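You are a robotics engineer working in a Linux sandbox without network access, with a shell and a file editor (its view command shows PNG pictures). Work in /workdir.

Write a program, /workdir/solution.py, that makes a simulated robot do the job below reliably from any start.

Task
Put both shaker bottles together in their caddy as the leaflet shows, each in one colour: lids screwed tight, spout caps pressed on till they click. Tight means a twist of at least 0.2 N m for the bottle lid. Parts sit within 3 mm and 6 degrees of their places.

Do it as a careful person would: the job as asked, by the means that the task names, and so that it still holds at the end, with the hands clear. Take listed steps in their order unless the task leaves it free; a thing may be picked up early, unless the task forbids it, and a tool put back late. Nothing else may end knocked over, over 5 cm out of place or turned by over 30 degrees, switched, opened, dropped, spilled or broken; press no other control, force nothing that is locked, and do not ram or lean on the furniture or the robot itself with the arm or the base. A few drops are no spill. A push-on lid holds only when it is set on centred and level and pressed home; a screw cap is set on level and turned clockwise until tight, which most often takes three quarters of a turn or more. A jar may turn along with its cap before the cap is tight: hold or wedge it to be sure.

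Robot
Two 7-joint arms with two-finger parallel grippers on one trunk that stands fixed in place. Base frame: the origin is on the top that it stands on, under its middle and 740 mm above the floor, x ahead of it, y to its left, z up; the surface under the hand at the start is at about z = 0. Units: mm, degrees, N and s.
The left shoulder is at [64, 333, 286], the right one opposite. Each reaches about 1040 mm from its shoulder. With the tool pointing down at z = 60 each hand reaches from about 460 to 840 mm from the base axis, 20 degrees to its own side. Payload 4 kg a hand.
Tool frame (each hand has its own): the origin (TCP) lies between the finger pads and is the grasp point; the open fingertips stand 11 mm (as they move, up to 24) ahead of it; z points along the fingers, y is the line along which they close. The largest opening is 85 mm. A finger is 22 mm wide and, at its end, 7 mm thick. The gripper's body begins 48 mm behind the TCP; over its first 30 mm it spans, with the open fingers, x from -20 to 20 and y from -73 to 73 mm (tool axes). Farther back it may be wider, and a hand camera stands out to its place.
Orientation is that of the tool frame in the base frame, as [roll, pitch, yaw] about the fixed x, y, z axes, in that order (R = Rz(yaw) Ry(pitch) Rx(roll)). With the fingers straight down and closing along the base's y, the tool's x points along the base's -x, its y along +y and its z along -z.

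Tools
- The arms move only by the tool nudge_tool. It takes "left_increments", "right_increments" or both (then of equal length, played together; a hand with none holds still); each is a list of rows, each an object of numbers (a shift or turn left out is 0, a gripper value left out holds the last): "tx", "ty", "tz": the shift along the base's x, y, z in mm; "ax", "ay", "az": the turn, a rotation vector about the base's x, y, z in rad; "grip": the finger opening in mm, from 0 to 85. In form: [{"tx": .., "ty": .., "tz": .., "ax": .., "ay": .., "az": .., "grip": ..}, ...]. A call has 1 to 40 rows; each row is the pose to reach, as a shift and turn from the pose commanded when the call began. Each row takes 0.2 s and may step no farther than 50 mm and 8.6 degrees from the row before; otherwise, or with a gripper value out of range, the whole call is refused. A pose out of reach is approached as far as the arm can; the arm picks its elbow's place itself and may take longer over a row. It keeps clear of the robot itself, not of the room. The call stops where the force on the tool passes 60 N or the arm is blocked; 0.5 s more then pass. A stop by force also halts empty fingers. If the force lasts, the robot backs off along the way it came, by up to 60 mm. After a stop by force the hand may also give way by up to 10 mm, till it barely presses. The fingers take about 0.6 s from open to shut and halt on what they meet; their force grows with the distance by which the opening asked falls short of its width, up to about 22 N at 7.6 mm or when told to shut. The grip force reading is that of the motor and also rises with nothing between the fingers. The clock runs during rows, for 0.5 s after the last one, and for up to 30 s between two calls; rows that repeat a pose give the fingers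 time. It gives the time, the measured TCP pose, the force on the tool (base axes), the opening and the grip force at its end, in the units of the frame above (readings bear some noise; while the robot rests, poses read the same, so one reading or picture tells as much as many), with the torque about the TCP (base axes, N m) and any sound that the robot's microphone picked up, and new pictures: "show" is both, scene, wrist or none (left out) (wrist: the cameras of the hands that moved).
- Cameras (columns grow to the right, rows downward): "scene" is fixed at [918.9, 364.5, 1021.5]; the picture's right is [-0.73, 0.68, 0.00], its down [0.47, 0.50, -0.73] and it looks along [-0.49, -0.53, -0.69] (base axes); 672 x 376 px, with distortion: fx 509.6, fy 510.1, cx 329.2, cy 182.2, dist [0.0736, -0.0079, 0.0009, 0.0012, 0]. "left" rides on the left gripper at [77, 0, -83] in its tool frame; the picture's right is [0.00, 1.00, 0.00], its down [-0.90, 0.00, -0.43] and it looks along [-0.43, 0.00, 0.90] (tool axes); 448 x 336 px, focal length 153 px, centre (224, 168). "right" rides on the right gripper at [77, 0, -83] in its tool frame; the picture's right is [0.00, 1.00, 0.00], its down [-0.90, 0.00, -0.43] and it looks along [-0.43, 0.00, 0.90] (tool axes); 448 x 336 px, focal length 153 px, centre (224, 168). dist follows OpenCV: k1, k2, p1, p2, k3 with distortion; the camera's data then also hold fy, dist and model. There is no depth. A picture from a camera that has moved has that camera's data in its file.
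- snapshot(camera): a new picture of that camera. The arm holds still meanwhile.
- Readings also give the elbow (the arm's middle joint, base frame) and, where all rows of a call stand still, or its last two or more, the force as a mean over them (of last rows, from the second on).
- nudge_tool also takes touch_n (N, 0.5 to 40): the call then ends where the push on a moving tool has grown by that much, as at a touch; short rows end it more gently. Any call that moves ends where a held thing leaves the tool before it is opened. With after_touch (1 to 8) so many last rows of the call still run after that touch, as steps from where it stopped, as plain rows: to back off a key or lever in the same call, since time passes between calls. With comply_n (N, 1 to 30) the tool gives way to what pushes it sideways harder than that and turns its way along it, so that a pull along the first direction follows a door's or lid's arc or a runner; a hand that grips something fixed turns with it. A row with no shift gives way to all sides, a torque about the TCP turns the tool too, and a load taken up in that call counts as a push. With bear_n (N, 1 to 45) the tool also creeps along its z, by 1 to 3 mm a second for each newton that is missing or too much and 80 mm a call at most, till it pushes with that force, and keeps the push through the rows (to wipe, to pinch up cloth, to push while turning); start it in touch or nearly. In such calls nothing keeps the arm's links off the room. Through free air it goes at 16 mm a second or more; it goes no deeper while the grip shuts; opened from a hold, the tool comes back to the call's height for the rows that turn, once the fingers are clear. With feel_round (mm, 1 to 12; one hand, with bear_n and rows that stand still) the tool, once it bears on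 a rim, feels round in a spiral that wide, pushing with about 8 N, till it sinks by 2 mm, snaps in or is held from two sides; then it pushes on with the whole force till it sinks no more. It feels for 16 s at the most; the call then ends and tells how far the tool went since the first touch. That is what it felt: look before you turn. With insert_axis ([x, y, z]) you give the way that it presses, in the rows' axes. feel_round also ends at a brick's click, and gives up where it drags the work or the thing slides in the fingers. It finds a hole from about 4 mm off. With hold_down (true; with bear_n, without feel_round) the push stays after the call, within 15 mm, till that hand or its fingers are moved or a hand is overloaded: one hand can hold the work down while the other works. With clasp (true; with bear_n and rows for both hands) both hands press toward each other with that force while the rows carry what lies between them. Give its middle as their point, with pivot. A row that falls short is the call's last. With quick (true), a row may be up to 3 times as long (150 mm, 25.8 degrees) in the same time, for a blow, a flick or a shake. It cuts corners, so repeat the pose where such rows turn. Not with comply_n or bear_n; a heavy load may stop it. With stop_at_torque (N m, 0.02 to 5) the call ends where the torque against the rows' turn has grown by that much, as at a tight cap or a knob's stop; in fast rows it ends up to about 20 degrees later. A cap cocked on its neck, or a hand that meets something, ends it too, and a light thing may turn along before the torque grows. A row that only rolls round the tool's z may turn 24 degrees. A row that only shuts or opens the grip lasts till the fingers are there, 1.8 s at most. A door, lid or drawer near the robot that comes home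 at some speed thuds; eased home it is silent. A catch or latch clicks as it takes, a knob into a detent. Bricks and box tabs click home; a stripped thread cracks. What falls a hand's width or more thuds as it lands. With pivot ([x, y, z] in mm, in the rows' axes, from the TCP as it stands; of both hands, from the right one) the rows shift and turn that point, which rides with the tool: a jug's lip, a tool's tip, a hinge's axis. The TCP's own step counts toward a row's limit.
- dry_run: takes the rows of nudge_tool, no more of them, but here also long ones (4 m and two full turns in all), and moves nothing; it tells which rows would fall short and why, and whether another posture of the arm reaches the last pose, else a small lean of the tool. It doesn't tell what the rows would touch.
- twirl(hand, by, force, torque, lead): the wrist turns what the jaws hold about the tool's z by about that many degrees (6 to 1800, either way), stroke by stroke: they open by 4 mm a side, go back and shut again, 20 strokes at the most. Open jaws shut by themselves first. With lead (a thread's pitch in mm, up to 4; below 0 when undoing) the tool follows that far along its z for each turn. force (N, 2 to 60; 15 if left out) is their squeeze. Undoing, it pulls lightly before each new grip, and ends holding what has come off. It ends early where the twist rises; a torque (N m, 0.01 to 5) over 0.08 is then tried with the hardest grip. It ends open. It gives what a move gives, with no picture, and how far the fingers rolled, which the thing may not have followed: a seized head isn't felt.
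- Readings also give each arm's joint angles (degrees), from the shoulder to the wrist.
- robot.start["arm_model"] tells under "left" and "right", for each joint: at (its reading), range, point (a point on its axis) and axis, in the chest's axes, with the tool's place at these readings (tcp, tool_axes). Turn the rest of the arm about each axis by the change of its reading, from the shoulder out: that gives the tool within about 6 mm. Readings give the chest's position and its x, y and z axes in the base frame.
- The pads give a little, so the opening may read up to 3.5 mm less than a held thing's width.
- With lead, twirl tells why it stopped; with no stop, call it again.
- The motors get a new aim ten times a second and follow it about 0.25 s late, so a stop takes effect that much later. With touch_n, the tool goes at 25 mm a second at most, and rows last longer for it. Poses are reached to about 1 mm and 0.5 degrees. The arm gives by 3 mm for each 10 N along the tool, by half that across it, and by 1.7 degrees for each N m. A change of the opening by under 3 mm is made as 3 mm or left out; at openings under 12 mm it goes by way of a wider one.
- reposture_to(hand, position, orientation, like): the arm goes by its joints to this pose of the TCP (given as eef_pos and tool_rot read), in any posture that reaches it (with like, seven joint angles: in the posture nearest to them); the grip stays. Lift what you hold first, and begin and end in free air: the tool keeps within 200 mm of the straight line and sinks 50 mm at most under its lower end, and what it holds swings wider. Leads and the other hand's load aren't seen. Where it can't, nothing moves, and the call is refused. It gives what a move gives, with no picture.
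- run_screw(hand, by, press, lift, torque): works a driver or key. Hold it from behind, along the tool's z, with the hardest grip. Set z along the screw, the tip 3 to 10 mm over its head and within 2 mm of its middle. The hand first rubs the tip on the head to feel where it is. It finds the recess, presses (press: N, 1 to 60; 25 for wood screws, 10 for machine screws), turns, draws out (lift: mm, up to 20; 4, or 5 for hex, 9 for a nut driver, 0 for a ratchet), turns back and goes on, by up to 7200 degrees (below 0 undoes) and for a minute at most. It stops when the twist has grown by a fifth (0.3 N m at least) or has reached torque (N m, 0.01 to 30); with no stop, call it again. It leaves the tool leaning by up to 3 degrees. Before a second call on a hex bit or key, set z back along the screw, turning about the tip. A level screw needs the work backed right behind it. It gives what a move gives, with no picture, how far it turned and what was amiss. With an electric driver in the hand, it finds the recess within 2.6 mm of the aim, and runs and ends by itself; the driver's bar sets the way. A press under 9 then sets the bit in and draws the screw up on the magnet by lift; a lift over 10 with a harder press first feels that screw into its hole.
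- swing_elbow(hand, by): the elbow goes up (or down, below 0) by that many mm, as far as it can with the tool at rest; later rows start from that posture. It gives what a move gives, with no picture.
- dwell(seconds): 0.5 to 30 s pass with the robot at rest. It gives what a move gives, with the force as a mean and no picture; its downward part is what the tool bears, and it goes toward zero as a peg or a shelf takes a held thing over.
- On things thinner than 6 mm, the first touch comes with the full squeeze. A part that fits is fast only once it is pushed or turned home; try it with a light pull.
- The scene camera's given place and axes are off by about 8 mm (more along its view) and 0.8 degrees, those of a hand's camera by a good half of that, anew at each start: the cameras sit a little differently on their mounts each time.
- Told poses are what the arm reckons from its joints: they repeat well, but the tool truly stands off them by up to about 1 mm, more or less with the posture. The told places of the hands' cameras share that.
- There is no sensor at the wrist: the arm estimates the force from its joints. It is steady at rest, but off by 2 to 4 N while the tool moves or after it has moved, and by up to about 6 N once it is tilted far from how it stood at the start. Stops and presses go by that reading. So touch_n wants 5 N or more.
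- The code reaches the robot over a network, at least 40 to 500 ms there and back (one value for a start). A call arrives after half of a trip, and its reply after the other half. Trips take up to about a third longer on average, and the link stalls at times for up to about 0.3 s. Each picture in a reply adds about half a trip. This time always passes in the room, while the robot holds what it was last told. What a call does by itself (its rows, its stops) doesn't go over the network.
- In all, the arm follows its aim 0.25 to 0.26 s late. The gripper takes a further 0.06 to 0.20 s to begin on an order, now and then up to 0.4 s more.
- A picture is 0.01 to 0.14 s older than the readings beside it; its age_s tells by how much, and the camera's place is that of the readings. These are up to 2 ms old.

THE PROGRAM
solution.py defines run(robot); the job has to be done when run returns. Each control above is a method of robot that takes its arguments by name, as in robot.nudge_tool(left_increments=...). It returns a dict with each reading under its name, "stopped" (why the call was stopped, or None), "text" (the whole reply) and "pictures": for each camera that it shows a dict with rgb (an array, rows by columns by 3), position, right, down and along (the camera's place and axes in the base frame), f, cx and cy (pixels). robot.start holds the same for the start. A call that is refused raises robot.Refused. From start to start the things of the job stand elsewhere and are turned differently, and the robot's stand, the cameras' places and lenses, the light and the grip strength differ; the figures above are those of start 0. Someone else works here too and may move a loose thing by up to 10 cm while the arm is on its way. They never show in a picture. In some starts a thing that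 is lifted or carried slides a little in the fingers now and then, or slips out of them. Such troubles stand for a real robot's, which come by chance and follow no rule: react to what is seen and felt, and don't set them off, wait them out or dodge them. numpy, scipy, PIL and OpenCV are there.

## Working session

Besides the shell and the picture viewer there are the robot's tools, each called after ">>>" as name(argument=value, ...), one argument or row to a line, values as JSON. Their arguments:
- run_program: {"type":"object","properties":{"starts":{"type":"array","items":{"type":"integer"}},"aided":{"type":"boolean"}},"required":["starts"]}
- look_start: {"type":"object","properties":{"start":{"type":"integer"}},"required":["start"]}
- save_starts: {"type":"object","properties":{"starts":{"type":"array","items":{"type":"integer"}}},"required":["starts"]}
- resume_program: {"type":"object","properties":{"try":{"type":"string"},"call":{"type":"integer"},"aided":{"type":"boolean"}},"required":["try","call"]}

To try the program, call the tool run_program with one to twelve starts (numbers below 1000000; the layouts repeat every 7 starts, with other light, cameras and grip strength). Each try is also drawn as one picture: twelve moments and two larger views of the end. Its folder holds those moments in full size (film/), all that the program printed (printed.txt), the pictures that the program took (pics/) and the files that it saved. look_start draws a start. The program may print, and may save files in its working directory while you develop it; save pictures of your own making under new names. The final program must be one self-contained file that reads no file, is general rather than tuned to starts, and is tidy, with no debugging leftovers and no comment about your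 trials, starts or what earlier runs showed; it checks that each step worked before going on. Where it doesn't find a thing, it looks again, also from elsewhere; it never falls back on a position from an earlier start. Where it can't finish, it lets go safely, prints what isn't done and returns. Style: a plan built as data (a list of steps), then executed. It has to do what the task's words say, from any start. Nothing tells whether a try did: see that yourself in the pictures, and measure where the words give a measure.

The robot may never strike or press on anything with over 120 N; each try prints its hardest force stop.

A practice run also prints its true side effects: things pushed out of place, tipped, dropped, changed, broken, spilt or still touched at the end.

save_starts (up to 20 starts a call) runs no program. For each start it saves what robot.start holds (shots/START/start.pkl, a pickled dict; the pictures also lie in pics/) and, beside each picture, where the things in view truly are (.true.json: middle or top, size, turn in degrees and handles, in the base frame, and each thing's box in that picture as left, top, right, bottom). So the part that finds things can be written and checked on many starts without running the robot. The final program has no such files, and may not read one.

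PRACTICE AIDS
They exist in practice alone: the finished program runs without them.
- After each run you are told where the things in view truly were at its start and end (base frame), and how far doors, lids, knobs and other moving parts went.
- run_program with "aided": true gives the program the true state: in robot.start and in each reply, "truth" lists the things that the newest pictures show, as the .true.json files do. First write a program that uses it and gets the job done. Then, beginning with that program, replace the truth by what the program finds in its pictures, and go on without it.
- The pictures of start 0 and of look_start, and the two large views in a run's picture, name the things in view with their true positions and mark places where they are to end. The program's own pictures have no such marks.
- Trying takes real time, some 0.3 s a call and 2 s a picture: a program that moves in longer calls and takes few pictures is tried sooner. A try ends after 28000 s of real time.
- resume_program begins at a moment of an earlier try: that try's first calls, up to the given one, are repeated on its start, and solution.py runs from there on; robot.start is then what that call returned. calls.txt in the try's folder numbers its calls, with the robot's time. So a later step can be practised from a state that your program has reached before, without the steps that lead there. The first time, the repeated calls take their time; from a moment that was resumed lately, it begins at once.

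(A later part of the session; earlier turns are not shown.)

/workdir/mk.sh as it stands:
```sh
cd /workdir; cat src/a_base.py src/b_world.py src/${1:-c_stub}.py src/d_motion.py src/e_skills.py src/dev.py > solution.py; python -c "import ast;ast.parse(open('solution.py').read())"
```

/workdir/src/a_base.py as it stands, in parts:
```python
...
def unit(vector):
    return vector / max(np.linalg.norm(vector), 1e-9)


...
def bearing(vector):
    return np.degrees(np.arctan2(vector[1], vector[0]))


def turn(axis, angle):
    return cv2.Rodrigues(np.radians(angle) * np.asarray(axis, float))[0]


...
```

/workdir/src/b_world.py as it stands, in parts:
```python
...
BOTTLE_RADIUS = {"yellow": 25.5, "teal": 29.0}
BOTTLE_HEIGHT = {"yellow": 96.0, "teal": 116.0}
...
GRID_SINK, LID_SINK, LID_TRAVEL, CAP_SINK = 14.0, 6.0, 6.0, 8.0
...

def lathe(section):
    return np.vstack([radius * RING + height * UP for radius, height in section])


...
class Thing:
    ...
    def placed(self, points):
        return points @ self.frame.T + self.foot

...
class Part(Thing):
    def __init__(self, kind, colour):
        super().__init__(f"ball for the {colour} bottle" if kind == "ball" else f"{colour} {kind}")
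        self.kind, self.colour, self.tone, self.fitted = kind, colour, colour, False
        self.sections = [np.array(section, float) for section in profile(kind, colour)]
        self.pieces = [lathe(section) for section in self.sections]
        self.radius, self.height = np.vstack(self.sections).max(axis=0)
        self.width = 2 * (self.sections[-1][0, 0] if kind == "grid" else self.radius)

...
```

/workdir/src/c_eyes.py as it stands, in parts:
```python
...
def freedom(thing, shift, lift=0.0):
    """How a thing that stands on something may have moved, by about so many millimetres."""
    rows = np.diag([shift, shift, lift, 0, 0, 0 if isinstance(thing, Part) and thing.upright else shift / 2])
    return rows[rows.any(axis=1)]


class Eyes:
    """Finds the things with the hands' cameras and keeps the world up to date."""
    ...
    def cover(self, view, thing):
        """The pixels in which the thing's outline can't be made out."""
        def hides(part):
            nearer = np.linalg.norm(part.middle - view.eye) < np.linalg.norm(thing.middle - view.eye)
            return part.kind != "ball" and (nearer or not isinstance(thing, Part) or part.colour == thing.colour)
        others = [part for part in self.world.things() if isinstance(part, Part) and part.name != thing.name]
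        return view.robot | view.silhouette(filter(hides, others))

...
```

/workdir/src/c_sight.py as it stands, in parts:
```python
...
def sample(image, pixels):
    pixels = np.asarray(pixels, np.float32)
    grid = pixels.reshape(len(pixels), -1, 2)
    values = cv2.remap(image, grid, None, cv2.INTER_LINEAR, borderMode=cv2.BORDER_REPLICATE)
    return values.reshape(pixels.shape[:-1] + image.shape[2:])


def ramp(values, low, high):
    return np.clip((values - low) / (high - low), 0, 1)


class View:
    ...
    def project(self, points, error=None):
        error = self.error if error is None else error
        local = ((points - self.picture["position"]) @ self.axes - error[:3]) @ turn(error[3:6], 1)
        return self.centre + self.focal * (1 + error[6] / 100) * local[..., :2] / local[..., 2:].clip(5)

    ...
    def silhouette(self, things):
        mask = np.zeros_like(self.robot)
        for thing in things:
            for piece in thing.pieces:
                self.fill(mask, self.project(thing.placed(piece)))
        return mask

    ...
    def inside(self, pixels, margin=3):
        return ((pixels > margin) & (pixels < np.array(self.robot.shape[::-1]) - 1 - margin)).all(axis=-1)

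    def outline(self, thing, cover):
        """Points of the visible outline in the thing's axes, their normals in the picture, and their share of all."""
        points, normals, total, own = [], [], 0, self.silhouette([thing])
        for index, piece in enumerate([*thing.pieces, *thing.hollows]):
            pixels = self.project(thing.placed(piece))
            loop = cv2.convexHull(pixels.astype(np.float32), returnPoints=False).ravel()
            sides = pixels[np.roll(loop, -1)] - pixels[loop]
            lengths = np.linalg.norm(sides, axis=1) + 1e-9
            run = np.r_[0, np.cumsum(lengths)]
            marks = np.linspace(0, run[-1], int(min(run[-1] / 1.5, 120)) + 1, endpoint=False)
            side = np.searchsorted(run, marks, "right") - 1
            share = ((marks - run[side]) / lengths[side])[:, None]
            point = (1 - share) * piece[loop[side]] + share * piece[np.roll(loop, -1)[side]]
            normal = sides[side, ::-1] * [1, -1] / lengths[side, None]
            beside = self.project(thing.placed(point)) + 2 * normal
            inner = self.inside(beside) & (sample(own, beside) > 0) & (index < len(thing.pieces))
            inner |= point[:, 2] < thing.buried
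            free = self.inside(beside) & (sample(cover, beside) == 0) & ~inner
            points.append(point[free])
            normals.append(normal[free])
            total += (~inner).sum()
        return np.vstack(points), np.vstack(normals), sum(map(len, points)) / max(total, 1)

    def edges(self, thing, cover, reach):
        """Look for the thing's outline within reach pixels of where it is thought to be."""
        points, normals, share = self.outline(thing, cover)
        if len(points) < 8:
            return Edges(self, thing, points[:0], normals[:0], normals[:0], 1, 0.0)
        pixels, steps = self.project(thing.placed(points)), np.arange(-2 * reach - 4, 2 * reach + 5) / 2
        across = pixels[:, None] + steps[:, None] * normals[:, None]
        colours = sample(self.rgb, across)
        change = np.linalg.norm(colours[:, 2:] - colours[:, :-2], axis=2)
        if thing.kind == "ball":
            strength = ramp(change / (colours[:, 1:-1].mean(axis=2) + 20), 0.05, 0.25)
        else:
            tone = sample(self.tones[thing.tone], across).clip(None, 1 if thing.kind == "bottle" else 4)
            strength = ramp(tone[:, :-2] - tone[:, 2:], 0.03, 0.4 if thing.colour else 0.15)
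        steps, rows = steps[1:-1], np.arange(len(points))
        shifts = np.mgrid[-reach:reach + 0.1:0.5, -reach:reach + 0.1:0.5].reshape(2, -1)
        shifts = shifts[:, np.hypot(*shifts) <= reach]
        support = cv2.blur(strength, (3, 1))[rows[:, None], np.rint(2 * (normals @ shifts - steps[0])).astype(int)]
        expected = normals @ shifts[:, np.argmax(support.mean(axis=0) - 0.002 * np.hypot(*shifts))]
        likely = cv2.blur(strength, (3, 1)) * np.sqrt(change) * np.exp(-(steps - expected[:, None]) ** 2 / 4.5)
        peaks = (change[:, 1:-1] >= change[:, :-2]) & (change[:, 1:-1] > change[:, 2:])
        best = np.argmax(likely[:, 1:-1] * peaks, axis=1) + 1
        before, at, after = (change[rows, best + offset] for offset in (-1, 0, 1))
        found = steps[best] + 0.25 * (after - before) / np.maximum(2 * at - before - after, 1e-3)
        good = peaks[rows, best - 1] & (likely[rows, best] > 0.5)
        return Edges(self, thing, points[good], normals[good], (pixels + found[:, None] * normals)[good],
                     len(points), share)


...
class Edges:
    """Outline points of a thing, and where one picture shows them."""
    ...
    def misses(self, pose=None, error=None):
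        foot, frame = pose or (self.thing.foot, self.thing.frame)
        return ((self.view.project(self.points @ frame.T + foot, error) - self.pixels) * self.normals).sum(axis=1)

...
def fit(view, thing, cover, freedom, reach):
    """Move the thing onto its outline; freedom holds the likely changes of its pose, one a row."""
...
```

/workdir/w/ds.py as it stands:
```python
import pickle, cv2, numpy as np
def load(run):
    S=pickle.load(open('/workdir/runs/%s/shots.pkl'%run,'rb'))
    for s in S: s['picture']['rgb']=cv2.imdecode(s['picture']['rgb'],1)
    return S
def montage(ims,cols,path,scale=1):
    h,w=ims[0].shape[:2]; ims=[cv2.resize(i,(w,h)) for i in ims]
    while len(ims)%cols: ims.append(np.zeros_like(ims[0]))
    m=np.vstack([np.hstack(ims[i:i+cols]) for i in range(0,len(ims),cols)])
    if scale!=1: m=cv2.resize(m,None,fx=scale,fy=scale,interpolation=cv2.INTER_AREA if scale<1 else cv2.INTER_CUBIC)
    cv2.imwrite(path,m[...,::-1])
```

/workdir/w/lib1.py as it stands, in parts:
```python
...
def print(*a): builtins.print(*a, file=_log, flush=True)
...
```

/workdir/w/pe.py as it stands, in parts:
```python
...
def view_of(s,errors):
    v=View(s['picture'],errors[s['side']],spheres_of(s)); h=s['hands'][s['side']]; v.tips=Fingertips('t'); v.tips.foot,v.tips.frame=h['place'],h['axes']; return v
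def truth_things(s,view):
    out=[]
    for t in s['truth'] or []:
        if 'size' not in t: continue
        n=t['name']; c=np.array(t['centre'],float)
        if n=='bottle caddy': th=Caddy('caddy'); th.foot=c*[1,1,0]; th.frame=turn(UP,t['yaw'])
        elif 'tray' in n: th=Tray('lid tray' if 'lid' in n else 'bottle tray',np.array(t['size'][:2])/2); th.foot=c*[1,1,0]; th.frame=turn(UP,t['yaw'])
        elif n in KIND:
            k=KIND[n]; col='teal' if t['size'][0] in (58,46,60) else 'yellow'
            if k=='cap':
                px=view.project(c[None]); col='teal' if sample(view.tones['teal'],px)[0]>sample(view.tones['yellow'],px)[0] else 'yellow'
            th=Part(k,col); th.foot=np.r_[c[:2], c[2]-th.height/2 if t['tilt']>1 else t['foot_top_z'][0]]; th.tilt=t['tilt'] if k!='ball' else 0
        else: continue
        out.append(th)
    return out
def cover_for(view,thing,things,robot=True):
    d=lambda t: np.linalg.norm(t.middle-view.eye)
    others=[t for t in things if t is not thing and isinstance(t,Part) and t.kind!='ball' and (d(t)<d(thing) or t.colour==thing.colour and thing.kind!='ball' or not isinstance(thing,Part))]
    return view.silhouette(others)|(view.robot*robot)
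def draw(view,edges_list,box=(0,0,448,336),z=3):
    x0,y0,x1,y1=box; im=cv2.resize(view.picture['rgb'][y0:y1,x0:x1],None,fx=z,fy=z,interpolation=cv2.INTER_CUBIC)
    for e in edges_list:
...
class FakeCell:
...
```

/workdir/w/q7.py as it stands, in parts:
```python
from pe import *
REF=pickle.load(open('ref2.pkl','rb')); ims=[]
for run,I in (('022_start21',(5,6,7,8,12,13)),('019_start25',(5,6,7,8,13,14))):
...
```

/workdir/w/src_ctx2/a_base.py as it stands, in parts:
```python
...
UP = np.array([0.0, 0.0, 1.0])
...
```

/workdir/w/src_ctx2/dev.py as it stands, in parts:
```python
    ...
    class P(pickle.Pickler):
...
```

View /workdir/w/b.png

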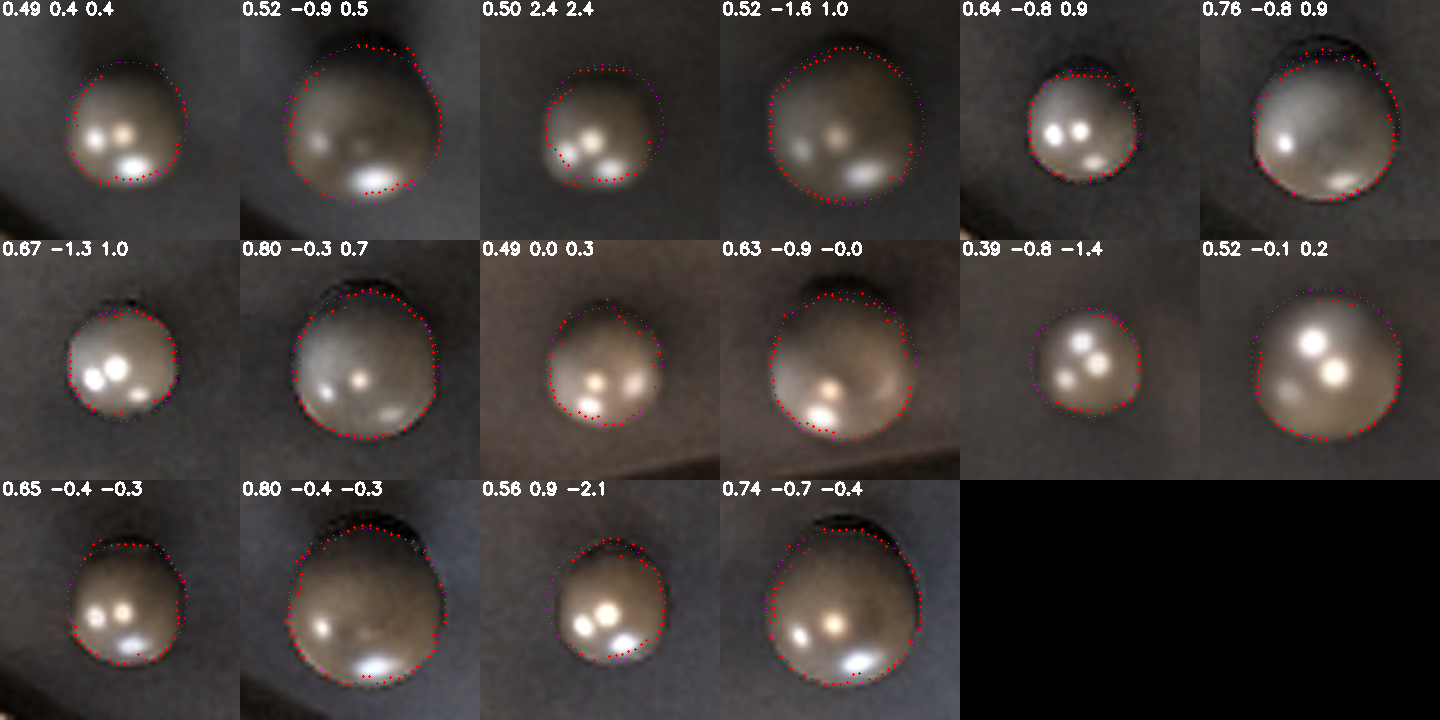

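View /workdir/w/a.png

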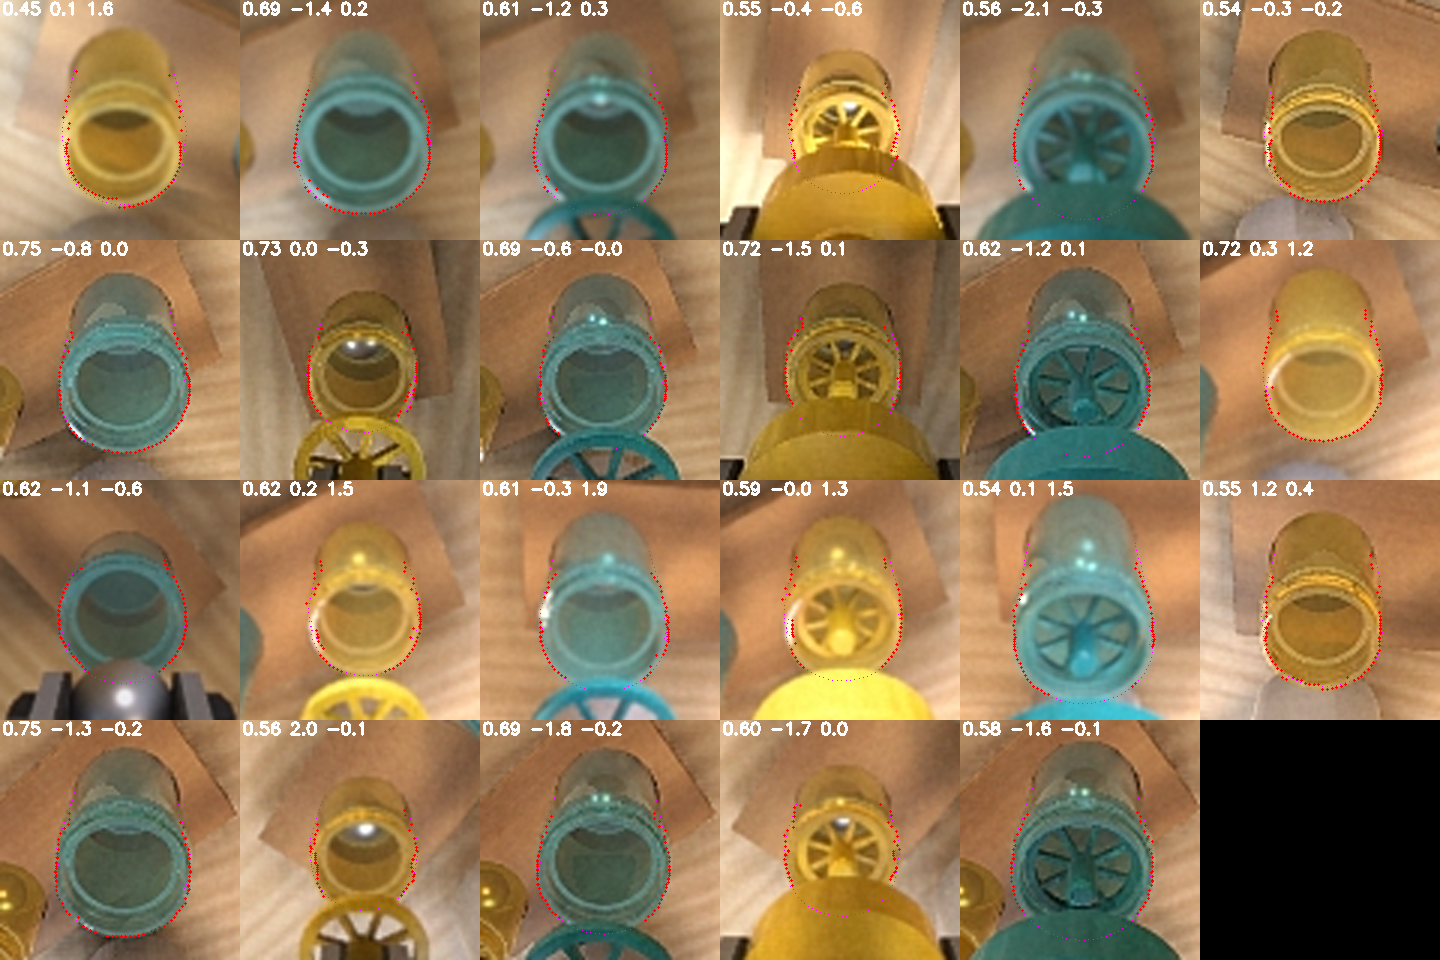

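```bash
cd /workdir/w; cat > q10.py <<'E'
from pe import *
REF=pickle.load(open('ref2.pkl','rb')); ims=[]; PR={}
for run in REF:
    S=load(run)
    for i,s in enumerate(S):
        if s['side']=='scene' or s['tag'] in ('spy','start','survey','close'): continue
        v=view_of(s,REF[run]); T=truth_things(s,v)
        for th in T:
            if th.kind!='bottle' or abs(th.foot[2]-10)>1.5: continue
            d=th.top-v.eye; ang=np.degrees(np.arccos(-unit(d)[2]))
            if ang>22 or np.linalg.norm(d)>215 or any(t.kind=='lid' and np.linalg.norm(t.foot-th.top)<20 for t in T): continue
            grid=any(t.kind=='grid' and np.linalg.norm(t.foot-th.top)<20 for t in T)
            g=np.mgrid[-36:36:.25,-36:36:.25].transpose(1,2,0); P=np.dstack([g,0*g[...,0]])@turn(UP,bearing(-d)).T+th.top-14*UP
            im=sample(v.picture['rgb'],v.project(P)); 
            for rr in (th.radius-8,th.radius-4): cv2.ellipse(im,(144,144),(int(rr*4),int(rr*4)),0,0,25,(255,0,0),1); cv2.ellipse(im,(144,144),(int(rr*4),int(rr*4)),0,90,115,(255,0,0),1)
            cv2.putText(im,'%d'%ang,(2,14),0,.55,(255,255,255),2); ims.append((th.colour,grid,im))
ims.sort(key=lambda a:a[:2]); print(len(ims)); montage([a[2] for a in ims][:25],5,'a.png')
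E
python q10.py
```

```text
16
```

View /workdir/w/a.png

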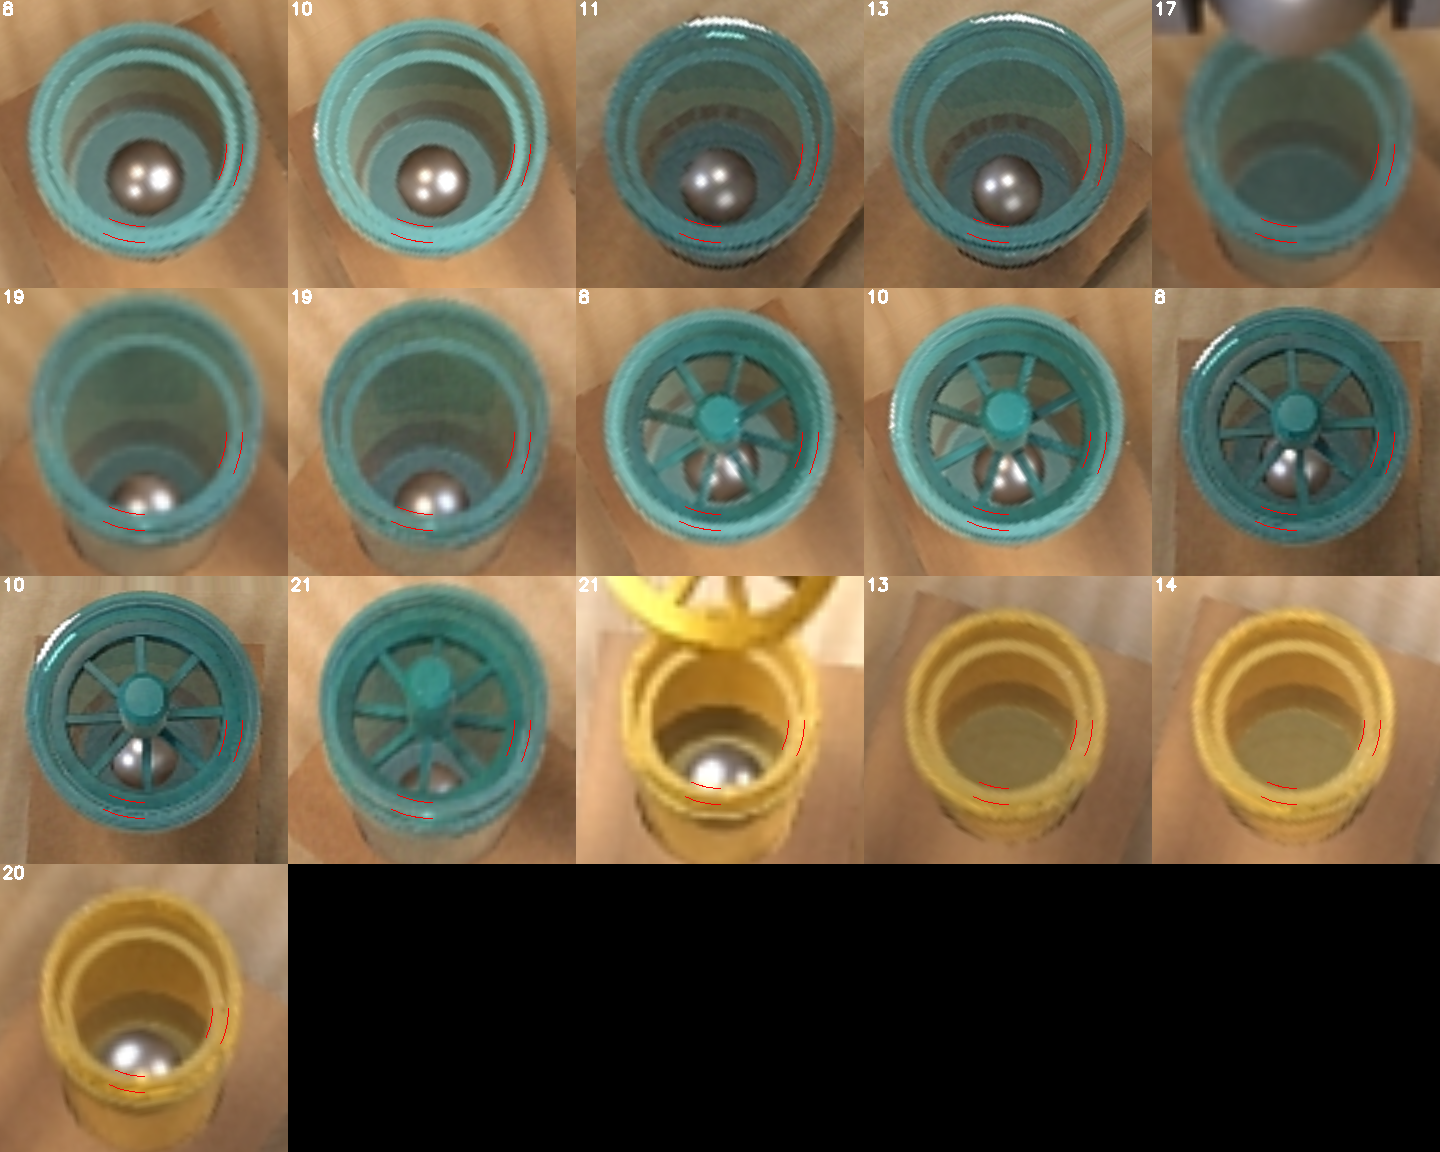

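```bash
cd /workdir; python - <<'E'
p='src/c_sight.py'; s=open(p).read()
a=s.index('    def outline('); b=s.index('        steps, rows = steps[1:-1]')
s=s[:a]+'''    def outline(self, thing, cover):
        """The visible outline: points in the thing's axes, normals in the picture, which lie on hollows, and its share."""
        facing = not thing.colour or unit(self.eye - thing.top) @ thing.axis > 0.8
        own, found, total = self.silhouette([thing]), [], 0
        for piece, hollow in [(piece, False) for piece in thing.pieces] + [(ring, True) for ring in thing.hollows if facing]:
            pixels = self.project(thing.placed(piece))
            loop = cv2.convexHull(pixels.astype(np.float32), returnPoints=False).ravel()
            sides = pixels[np.roll(loop, -1)] - pixels[loop]
            lengths = np.linalg.norm(sides, axis=1) + 1e-9
            run = np.r_[0, np.cumsum(lengths)]
            marks = np.linspace(0, run[-1], int(min(run[-1] / 1.5, 120)) + 1, endpoint=False)
            side = np.searchsorted(run, marks, "right") - 1
            share = ((marks - run[side]) / lengths[side])[:, None]
            points = (1 - share) * piece[loop[side]] + share * piece[np.roll(loop, -1)[side]]
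            normals = sides[side, ::-1] * [1, -1] / lengths[side, None]
            beside = self.project(thing.placed(points)) + 2 * normals
            outer = (hollow | ~self.inside(beside) | (sample(own, beside) == 0)) & (points[:, 2] > thing.buried)
            free = outer & self.inside(beside) & (sample(cover, beside) == 0)
            found.append((points[free], normals[free], np.full(free.sum(), hollow)))
            total += outer.sum()
        points, normals, hollow = map(np.concatenate, zip(*found))
        return points, normals, hollow, len(points) / max(total, 1)

    def edges(self, thing, cover, reach):
        """Look for the thing's outline within reach pixels of where it is thought to be."""
        points, normals, hollow, share = self.outline(thing, cover)
        if len(points) < 8:
            return Edges(self, thing, points[:0], normals[:0], normals[:0], 1, 0.0)
        pixels, steps = self.project(thing.placed(points)), np.arange(-2 * reach - 4, 2 * reach + 5) / 2
        across = pixels[:, None] + steps[:, None] * normals[:, None]
        colours = sample(self.rgb, across)
        change = np.linalg.norm(colours[:, 2:] - colours[:, :-2], axis=2)
        tone = sample(self.tones[thing.tone], across).clip(None, 1 if thing.kind == "bottle" else 4)
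        strength = np.where(hollow[:, None] | (thing.kind == "ball"),
                            ramp(change / (colours[:, 1:-1].mean(axis=2) + 20), 0.04, 0.22),
                            ramp(tone[:, :-2] - tone[:, 2:], 0.03, 0.4 if thing.colour else 0.15))
'''+s[b:]
open(p,'w').write(s)
p='src/b_world.py'; s=open(p).read()
s=s.replace('''        self.radius, self.height = np''','''        self.hollows = [lathe([ring]) for ring in rings(kind, colour)]
        self.radius, self.height = np''')
s=s.replace('''def lathe(''','''def rings(kind, colour):
    """The round openings that show from above, each as (radius, height above the foot)."""
    r, h = BOTTLE_RADIUS[colour], BOTTLE_HEIGHT[colour]
    return {"bottle": [(r - 8, h - GRID_SINK)], "grid": [(r - 10, 4.0)], "lid": [(8.5, 35.0)]}.get(kind, [])


def lathe(''')
open(p,'w').write(s)
p='src/c_eyes.py'; s=open(p).read()
s=s.replace('''            return part.kind != "ball" and (nearer''','''            sunk = part.kind == "ball" or part.kind == "grid" and part.fitted
            return not sunk and (nearer''')
open(p,'w').write(s)
p='w/pe.py'; s=open(p).read()
s=s.replace('''        out.append(th)
    return out''','''        out.append(th)
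    for th in out:
        if th.kind=='bottle' and abs(th.foot[2]-10)<1.5:
            th.buried=26
            for g in out:
                if g.kind=='grid' and np.linalg.norm(g.foot-th.top+14*UP)<5: g.fitted=True; th.hollows=[g.hollows[0]+(th.height-14)*UP]
        if th.kind=='ball': th.name+=str(id(th))
    return out''')
open(p,'w').write(s)
E
cd w; cat > q11.py <<'E'
from pe import *
import collections
REF=pickle.load(open('ref2.pkl','rb')); G=collections.defaultdict(list)
for run in REF:
    S=load(run); e=Eyes(FakeCell())
    for i,s in enumerate(S):
        if s['side']=='scene' or s['tag'] in ('spy','start','survey'): continue
        v=view_of(s,REF[run]); T=truth_things(s,v); e.world.things=lambda: T
        for th in T:
            if not th.colour or not th.hollows or getattr(th,'tilt',0)>2 or np.linalg.norm(th.top-v.eye)>230 or th.kind=='grid' and th.fitted: continue
            g=copy(th); fit(v,g,e.cover(v,g),freedom(g,1),2); ed=v.edges(g,e.cover(v,g),2); P=ed.points; r0=np.hypot(*g.hollows[0][0,:2]); k=(abs(np.hypot(P[:,0],P[:,1])-r0)<.2)&(abs(P[:,2]-g.hollows[0][0,2])<.01)
            if k.sum()<25: continue
            pr=lambda Q:(v.project(g.placed(Q))*ed.normals).sum(1); jr=pr(P+P*[1,1,0]/r0)-pr(P)
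            G[th.kind,th.colour,r0.round(1)].append(-np.median((ed.misses()/jr)[k]))
for k in sorted(G): print(k,len(G[k]),np.percentile(G[k],[10,50,90]))
E
python q11.py; python q9.py bottle
```

```text
('bottle', 'teal', np.float64(19.0)) 17 [-0.08  0.16  0.46]
('bottle', 'teal', np.float64(21.0)) 33 [-0.58 -0.14 -0.05]
('bottle', 'yellow', np.float64(15.5)) 8 [-0.05  0.1   0.24]
('bottle', 'yellow', np.float64(17.5)) 31 [-0.63 -0.13  0.  ]
('grid', 'teal', np.float64(19.0)) 16 [-0.22  0.03  0.1 ]
('grid', 'yellow', np.float64(15.5)) 19 [-0.4  -0.09  0.03]
('lid', 'teal', np.float64(8.5)) 18 [-0.85 -0.32 -0.13]
('lid', 'yellow', np.float64(8.5)) 14 [-0.63 -0.31 -0.06]
```

View /workdir/w/a.png

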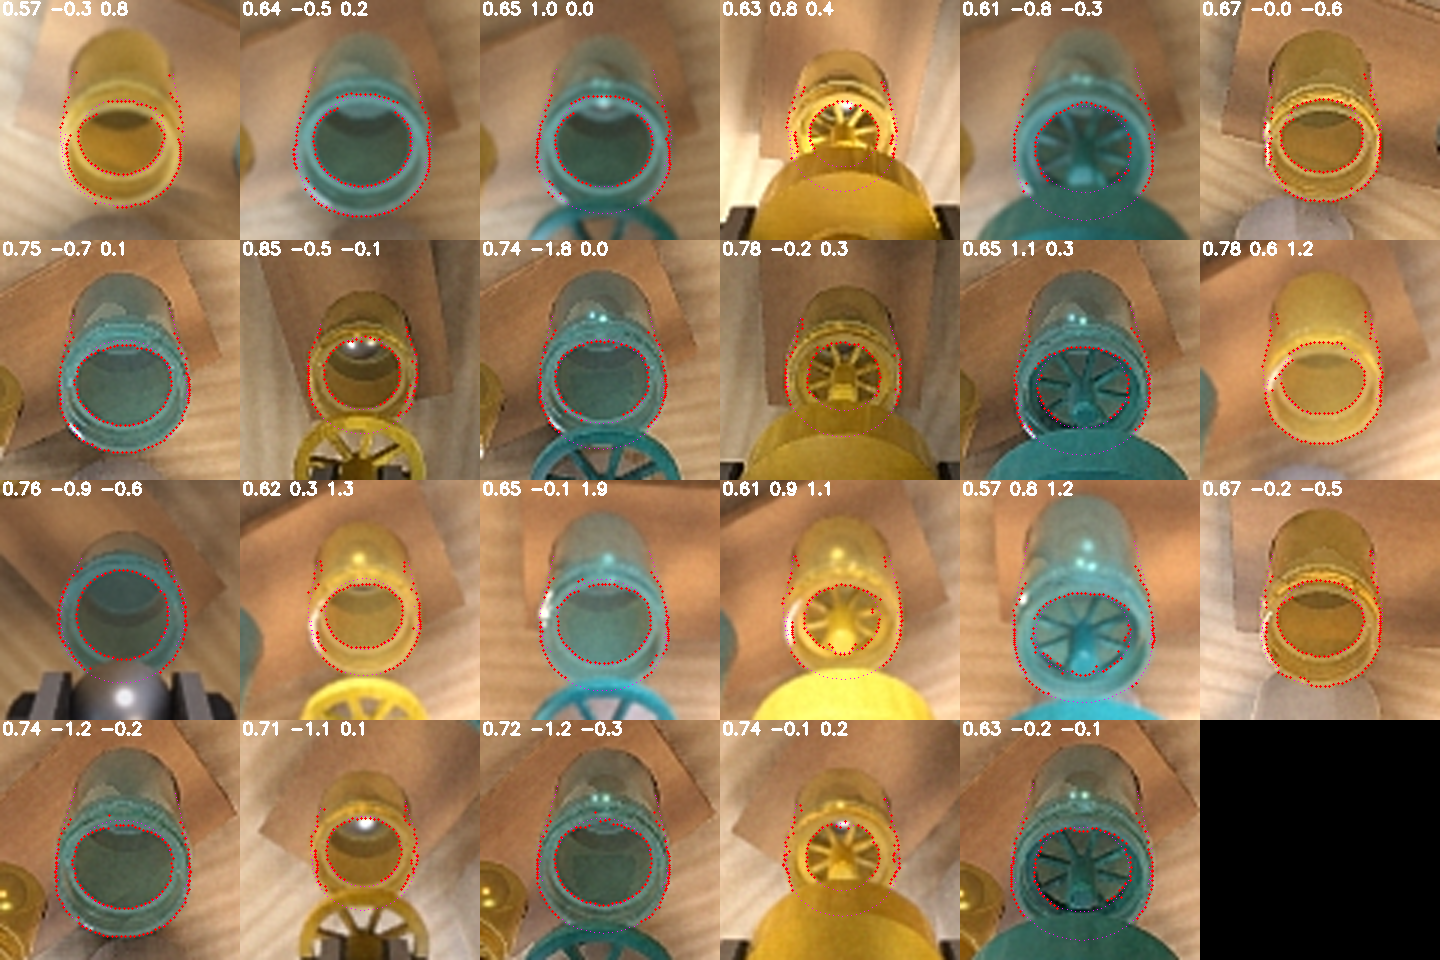

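```bash
cd /workdir; sed -i 's/"lid": \[(8.5, 35.0)\]/"lid": [(8.2, 35.0)]/' src/b_world.py; grep -h "INHAND" runs/022*/log.txt | cut -c1-150 | head -34; echo; for f in runs/0*/log.txt runs/0*/printed.txt; do grep -H "INHAND" $f | awk '{print}' | python -c "
import sys,re
for l in sys.stdin:
    m=re.search(r'\[([^\]]*)\]',l); v=[float(x) for x in m.group(1).split()]
    if max(map(abs,v))>2.5: print(l[:170].rstrip())
"; done; grep -il "left the tool\|slid\|slip" runs/*/log.txt runs/*/printed.txt; grep -ih "left the tool\|slid\|slip" runs/*/log.txt runs/*/printed.txt | cut -c1-330
```

```text
 148.3 #68 INHAND yellow bottle [ 0.5  0.1 -0.1] world [ 0.5  0.2 -0. ] tilt 0
 185.5 #90 INHAND teal bottle [-0.6 -0.4 -0.4] world [-0.4  0.5  0.6] tilt 0
 221.0 #112 INHAND ball for the yellow bottle [0.  0.1 0.1] world [ 0.  -0.1 -0.1] tilt 
 260.2 #136 INHAND ball for the teal bottle [ 0.2 -0.4 -0. ] world [0.3 0.3 0. ] tilt 
 299.9 #161 INHAND yellow grid [ 0.4  0.6 -0.2] world [-0.5 -0.5  0.2] tilt 0
 346.4 #187 INHAND teal grid [ 0.1 -0.2 -0.2] world [0.2 0.1 0.2] tilt 0
 392.1 #213 INHAND yellow lid [ 0.2 -0.3  0.1] world [ 0.3 -0.2 -0.1] tilt 0
 682.6 #373 INHAND teal lid [-0.5 -0.1  0.1] world [-0.5  0.2 -0. ] tilt 0
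 934.6 #515 INHAND yellow cap [ 0.9  0.3 -0.1] world [-0.1 -1.   0.1] tilt 0
1007.8 #555 INHAND teal cap [-0.4 -0.1 -0.3] world [-0.3  0.1  0.4] tilt 1
 138.2 #72 INHAND yellow bottle [ 0.1  0.1 -0.5] world [ 0.3 -0.   0.4] tilt 0
 169.5 #94 INHAND teal bottle [ 0.3  0.5 -0.4] world [ 0.3 -0.6  0.3] tilt 0
 197.7 #114 INHAND ball for the yellow bottle [0.5 0.3 0.1] world [ 0.5 -0.  -0.2] tilt 
 225.6 #135 INHAND ball for the teal bottle [-0.1  0.1 -3.5] world [ 0.3 -0.2  3.5] tilt 
 259.1 #159 INHAND yellow grid [-0.6  0.   2.9] world [-0.   0.6 -2.9] tilt 0
 303.0 #187 INHAND teal grid [0.5 0.8 2.3] world [-0.  -0.8 -2.3] tilt 0
 342.8 #214 INHAND yellow lid [0.  0.8 0.1] world [-0.8 -0.2 -0.1] tilt 0
 574.3 #363 INHAND teal lid [ 0.4  0.4 -0.3] world [ 0.3 -0.5  0.2] tilt 0
 792.2 #508 INHAND yellow cap [-0.1  0.6 -0.2] world [-0.5 -0.4  0.2] tilt 0
 859.9 #551 INHAND teal cap [0.2 0.1 0.2] world [ 0.1 -0.1 -0.2] tilt 0
 144.8 #66 INHAND yellow bottle [ 0.4 -0.4  0.3] world [ 0.5  0.3 -0.4] tilt 0
 188.9 #91 INHAND teal bottle [0.6 0.9 0.1] world [-1.  -0.3 -0. ] tilt 0
 246.9 #122 INHAND ball for the yellow bottle [-0.3 -1.3 -0.3] world [0.5 1.2 0.4] tilt 
 296.1 #150 INHAND ball for the teal bottle [ 1.  -0.  -0.6] world [-0.6 -0.7  0.7] tilt 
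 342.8 #182 INHAND yellow grid [-0.1 -0.3 -0.5] world [0.1 0.3 0.5] tilt 0
 375.6 #202 INHAND teal grid [-0.2 -0.   0.3] world [-0.2  0.  -0.3] tilt 0
 409.5 #224 INHAND yellow lid [ 0.2 -0.   0.4] world [ 0.1 -0.  -0.4] tilt 0
 529.3 #288 INHAND teal lid [-0.4 -0.3  0.3] world [-0.5  0.3 -0.2] tilt 0
 798.1 #438 INHAND yellow cap [ 0.4 -0.5  0.5] world [ 0.5  0.3 -0.5] tilt 0
 858.6 #475 INHAND teal cap [ 0.7 -1.2  0.5] world [ 0.6  1.2 -0.6] tilt 0

runs/019_start21/log.txt: 160.1 #74 INHAND yellow bottle [4.  0.1 9.5] world [  1.2   0.7 -10.2] tilt 3
runs/019_start21/log.txt: 342.1 #185 INHAND teal grid [-0.4  0.3  6.3] world [-0.2 -0.6 -6.3] tilt 1
runs/022_start22/log.txt: 225.6 #135 INHAND ball for the teal bottle [-0.1  0.1 -3.5] world [ 0.3 -0.2  3.5] tilt
runs/022_start22/log.txt: 259.1 #159 INHAND yellow grid [-0.6  0.   2.9] world [-0.   0.6 -2.9] tilt 0
runs/006_start0/printed.txt
runs/007_start7/printed.txt
  !! left stopped stopped in row 4 (left hand): the held thing left the tool; the commanded pose is now the measured one err 212.4
left t 99.2 [155.2, -51.7, 178.0] [179.9, -0.3, -75.9] F [2.0, 2.0, -0.7] T [-0.32, 0.14, -0.09] w 2.9 gf 2.5 q [87.0, 20.1, 14.8, 108.4, -6.6, 52.0, 6.9] stopped in row 4 (left hand): the held thing left the tool; the commanded pose is now the measured one
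  !! right stopped stopped in row 4 (right hand): the held thing left the tool; the commanded pose is now the measured one err 438.4
right t 15.7 [180.2, -684.9, 216.2] [-179.9, 21.8, -71.2] F [0.8, -0.2, -0.9] T [-0.06, 0.23, -0.1] w 0.0 gf 23.2 q [-69.5, 30.1, 3.2, 87.6, -1.2, 84.2, 1.7] stopped in row 4 (right hand): the held thing left the tool; the commanded pose is now the measured one
```

```bash
cd /workdir; for r in 022_start21 022_start22 022_start23; do echo $r; grep -h " stroke\| screw " runs/$r/log.txt | sed 's/np.float64//g; s/stopped in row/S/; s/ (.* hand)//' | cut -c14-150; done; grep -h "SPY" runs/022_start21/log.txt | cut -c14-200 | sed -n '9,15p;27,33p'
```

```text
022_start21
TEP 7 screw lid yellow
crew left ((270.0), (-78.0)) 30 [ 198.  -251.2   67.7] turner 150 -29 20
troke 40 40 ((-0.03), (0.14)) [-0.  -0.2  0.1] [0.3 0.3 0.2] [0.5 2.3 0. ] None
troke 40 80 ((0.04), (0.12)) [ 0.1 -0.1  0. ] [0.2 0.2 0.2] [-1.3 -0.8  0. ] None
troke 40 120 ((0.09), (0.34)) [ 0.1 -0.3 -0.1] [0.2 0.2 0.2] [-1.5  0.4 -0.8] None
troke 40 160 ((-0.19), (0.25)) [ 0.2 -0.2 -0. ] [ 0.1  0.4 -0.1] [-2.3  1.3 -3.1] None
troke 40 200 ((-0.08), (0.04)) [-0.   0.1  0.1] [ 0.1  0.3 -0. ] [0.7 0.3 3. ] None
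troke 40 239 ((0.05), (0.05)) [-0.1 -0.1  0.3] [-0.1  0.4  0.1] [-1.9  1.2  0. ] None
troke 40 279 ((-0.01), (0.02)) [-0.1  0.   0.1] [-0.1  0.4  0.1] [-1.8  1.8 -0.5] None
troke 40 319 ((-0.07), (0.04)) [-0.1 -0.3  0. ] [-0.2  0.3 -0.2] [ 0.1  1.  -0.3] None
troke 40 359 ((-0.01), (-0.08)) [-0.1 -0.2  0.1] [-0.   0.3 -0.1] [-0.7 -0.1  0.4] None
troke 40 399 ((-0.07), (-0.13)) [-0.1 -0.2  0. ] [ 0.1  0.4 -0.1] [0.2 0.4 1.3] None
troke 40 439 ((-0.13), (-0.21)) [ 0.3 -0.1  0. ] [ 0.3  0.3 -0.3] [0.8 0.3 2. ] None
troke 40 479 ((-0.09), (-0.28)) [ 0.1 -0.1  0. ] [ 0.2  0.4 -0.3] [ 0.4 -0.9 -0.3] None
troke 39 518 ((0.05), (-0.28)) [ 0.3 -0.1  0.1] [ 0.6  0.5 -0.4] [ 0.1  0.5 -1.7] None
troke 15 533: the torque grew by the amount asked; th
troke 12 545: the torque grew by the amount asked; th
TEP 9 screw lid teal
crew right ((80.0), (-85.0)) -30 [ 209.6 -364.8   78.7] turner 250 -15 20
troke 39 39 ((0.03), (-0.08)) [-0.1 -0.2 -0. ] [-0.  -0.3 -0.1] [-1.5  0.5  2.7] None
troke 40 79 ((-0.06), (-0.1)) [-0.3 -0.3  0.1] [-0.  -0.2 -0.3] [-2.4 -0.4  2.3] None
troke 40 119 ((-0.02), (-0.27)) [-0.2 -0.2  0.3] [ 0.2  0.  -0.1] [-1.   1.8  3.4] None
troke 40 159 ((-0.07), (-0.17)) [-0.2 -0.1  0.2] [ 0.1 -0.1 -0.1] [-1.2  1.   4.6] None
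troke 40 199 ((-0.07), (-0.03)) [-0.4 -0.4 -0. ] [ 0.3 -0.2 -0.1] [-2.2  4.1  0.7] None
troke 39 238: the torque grew by the amount asked; the
troke 40 278 ((-0.08), (0.01)) [-0.3 -0.2  0.1] [-0.  -0.1  0.1] [-1.7  2.6  1.2] None
troke 40 318 ((0.2), (0.23)) [-0.4 -0.1  0.2] [-0.1 -0.1 -0.1] [-1.1  2.2  0.9] None
troke 40 359 ((0.01), (-0.1)) [-0.2 -0.3  0.1] [ 0.1 -0.1  0.1] [-1.7  0.7  1.9] None
troke 40 399 ((-0.06), (0.13)) [-0.2 -0.3  0.3] [ 0.1 -0.1  0.2] [-2.4  1.5  2.5] None
troke 40 439 ((0.0), (0.09)) [-0.4  0.   0. ] [ 0.  -0.1 -0. ] [-0.4  2.2  2.6] None
troke 40 478: the torque grew by the amount asked; the
troke 36 515: the torque grew by the amount asked; the
022_start22
TEP 7 screw lid yellow
crew left ((270.0), (-85.0)) 30 [ 195.  -267.    66.7] turner 330 29 20
troke 40 40 ((0.22), (0.03)) [-0.1  0.2  0.2] [ 0.4 -0.1 -0. ] [-1.7  2.  -0.3] None
troke 40 80 ((0.37), (0.1)) [-0.1 -0.   0.1] [ 0.2 -0.3  0. ] [1.2 2.5 0.9] None
troke 40 121 ((0.28), (0.06)) [0.1 0.  0.2] [ 0.3 -0.4  0.2] [2.2 2.8 0.2] None
troke 40 161 ((0.1), (0.14)) [ 0.  -0.1  0.1] [ 0.3 -0.3 -0. ] [1.8 2.8 0.5] None
troke 40 201 ((0.15), (0.01)) [0.  0.  0.1] [ 0.3 -0.4  0. ] [ 0.8  2.2 -0.3] None
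troke 40 241 ((0.25), (0.11)) [-0.2  0.1  0. ] [ 0.3 -0.2 -0.1] [0.9 3.3 1.7] None
troke 40 281 ((0.21), (-0.03)) [-0.2  0.   0.1] [ 0.3 -0.2 -0.1] [1.  5.  1.1] None
troke 40 321 ((0.18), (-0.05)) [-0.1  0.2  0.2] [ 0.4 -0.4 -0. ] [ 2.   4.9 -0.1] None
troke 40 361 ((0.26), (0.04)) [-0.2  0.1  0.1] [ 0.2 -0.3  0. ] [1.  4.5 0.3] None
troke 40 401 ((0.0), (0.09)) [-0.3  0.1  0.3] [ 0.2 -0.3  0.1] [0.1 5.2 0. ] None
troke 40 441 ((0.2), (0.14)) [-0.   0.1  0.2] [ 0.2 -0.3  0. ] [2.3 4.2 3.7] None
troke 40 481 ((0.1), (0.01)) [-0.3  0.3  0.2] [ 0.2 -0.4 -0.1] [2.5 4.4 0.3] None
troke 40 520 ((0.2), (-0.2)) [-0.1  0.1  0.4] [ 0.2 -0.2 -0.4] [1.6 4.4 0. ] None
troke 38 559: the torque grew by the amount asked; th
troke 6 565: the torque grew by the amount asked; th
TEP 9 screw lid teal
crew right ((70.0), (-85.0)) -30 [ 215.3 -380.5   78.7] turner 250 -22 20
troke 40 40 ((0.01), (0.53)) [-0.2 -0.2  0.2] [-0.2  0.2  0.5] [1.2 0.2 3.6] None
troke 40 80 ((0.06), (0.52)) [-0.4 -0.   0.2] [-0.   0.1  0.4] [2.1 2.  2.2] None
troke 40 120 ((0.09), (0.39)) [-0.1 -0.1  0.1] [-0.2 -0.   0.3] [ 1.1 -1.2  0.1] None
troke 40 160 ((0.02), (0.38)) [0.2 0.  0.1] [-0.   0.1  0.6] [ 2.1 -0.8  1.5] None
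troke 40 200 ((0.11), (0.53)) [-0.3  0.   0.1] [-0.1  0.1  0.4] [ 1.9 -0.3 -1. ] None
troke 40 240 ((-0.16), (0.55)) [ 0.  -0.2  0.1] [-0.1  0.1  0.4] [ 0.   0.3 -0.4] None
troke 40 280 ((0.05), (0.43)) [-0.2 -0.2  0.2] [-0.1 -0.   0.4] [1.4 1.8 0.5] None
troke 40 320 ((-0.01), (0.53)) [-0.   0.2 -0.1] [-0.1 -0.   0.4] [ 3.2 -1.2  0.4] None
troke 40 359 ((-0.09), (0.47)) [-0.  -0.1  0. ] [-0.2  0.2  0.6] [ 1.6  0.3 -0.5] None
troke 40 399 ((-0.05), (0.76)) [0.1 0.1 0. ] [-0.4  0.2  0.7] [ 1.5 -2.   2.5] None
troke 40 439 ((0.06), (0.71)) [ 0.1 -0.3 -0.1] [-0.2  0.2  0.6] [-0.2 -2.5  2.6] None
troke 40 479 ((-0.07), (0.62)) [ 0.1 -0.   0. ] [-0.3  0.1  0.5] [ 0.2  0.1 -1.5] None
troke 38 516: the torque grew by the amount asked; the
troke 11 528: the torque grew by the amount asked; the
022_start23
TEP 7 screw lid yellow
crew right ((70.0), (-78.0)) -30 [ 199.3 -434.4   67.7] turner 250 -29 20
troke 11 11: the torque grew by the amount asked; the
troke 39 50: the torque grew by the amount asked; the
TEP 9 screw lid teal
crew left ((270.0), (-85.0)) 30 [ 207.  -319.    78.7] turner 130 -22 20
troke 40 40 ((-0.09), (0.01)) [0.5 0.2 0.2] [ 0.2 -0.4 -0.1] [-0.9 -1.3 -1.4] None
troke 40 80 ((0.24), (-0.09)) [ 0.7 -0.1  0.1] [0.1 0.1 0.1] [-1.2 -3.4 -2. ] None
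troke 40 120 ((0.15), (-0.12)) [0.1 0.  0.2] [ 0.3 -0.2  0.1] [-2.2 -1.1 -1. ] None
troke 40 160 ((0.01), (0.01)) [0.4 0.1 0.1] [ 0.4 -0.1 -0.2] [-0.1 -2.1  2. ] None
troke 40 200 ((-0.08), (-0.07)) [ 0.2 -0.1 -0. ] [ 0.4 -0.3 -0.1] [-2.1 -1.6 -0.7] None
troke 40 239 ((0.1), (-0.03)) [ 0.4  0.  -0.1] [ 0.3 -0.3 -0. ] [-2.2 -0.1  1.3] None
troke 40 279 ((0.06), (-0.03)) [0.3 0.2 0.2] [ 0.4 -0.3 -0.2] [ 0.3 -1.1 -0.9] None
troke 40 319 ((0.0), (0.02)) [ 0.4 -0.1  0.1] [ 0.1 -0.3  0.1] [-1.7 -2.6 -0.3] None
troke 40 359 ((0.07), (0.16)) [0.5 0.  0.1] [ 0.3 -0.4 -0.1] [-1.3 -3.3 -1.7] None
troke 40 399 ((0.03), (0.07)) [ 0.4 -0.1 -0.1] [ 0.3 -0.3 -0.1] [-2.8 -0.6 -2.4] None
troke 40 439 ((0.07), (0.01)) [0.3 0.3 0.1] [ 0.3 -0.3  0.1] [-0.7  1.4 -1. ] None
troke 40 479 ((-0.07), (-0.05)) [0.2 0.4 0.2] [ 0.4 -0.4 -0.3] [ 0.7 -0.6  4.6] None
troke 40 519 ((-0.02), (-0.01)) [0.2 0.1 0.3] [ 0.5 -0.1 -0.1] [-0.6 -0.1 -1.3] None
troke 21 539: the torque grew by the amount asked; th
troke 3 542: the torque grew by the amount asked; th
PY [('bottle', 51.0, [197.0, -260.0, 58.0], -166.0, 0), ('le lid', 53.0, [197.0, -260.0, 114.0], 90.0, 0)]
PY [('bottle', 51.0, [197.0, -260.0, 58.0], -166.0, 0), ('le lid', 53.0, [197.0, -260.0, 113.0], 51.0, 0)]
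PY [('bottle', 51.0, [197.0, -260.0, 58.0], -166.0, 0), ('le lid', 53.0, [197.0, -260.0, 113.0], 11.0, 0)]
PY [('bottle', 51.0, [197.0, -260.0, 58.0], -166.0, 0), ('le lid', 53.0, [197.0, -260.0, 112.0], -29.0, 0)]
PY [('bottle', 51.0, [197.0, -260.0, 59.0], -166.0, 0), ('le lid', 53.0, [197.0, -260.0, 112.0], -68.0, 0)]
PY [('bottle', 51.0, [197.0, -260.0, 58.0], -166.0, 0), ('le lid', 53.0, [197.0, -260.0, 112.0], -82.0, 0)]
PY [('bottle', 51.0, [196.0, -259.0, 58.0], -167.0, 0), ('le lid', 53.0, [196.0, -259.0, 112.0], -94.0, 0)]
PY [('bottle', 58.0, [211.0, -357.0, 68.0], 152.0, 0), ('le lid', 60.0, [211.0, -357.0, 132.0], -118.0, 0)]
PY [('bottle', 58.0, [211.0, -357.0, 68.0], 152.0, 0), ('le lid', 60.0, [211.0, -357.0, 132.0], -154.0, 0)]
```

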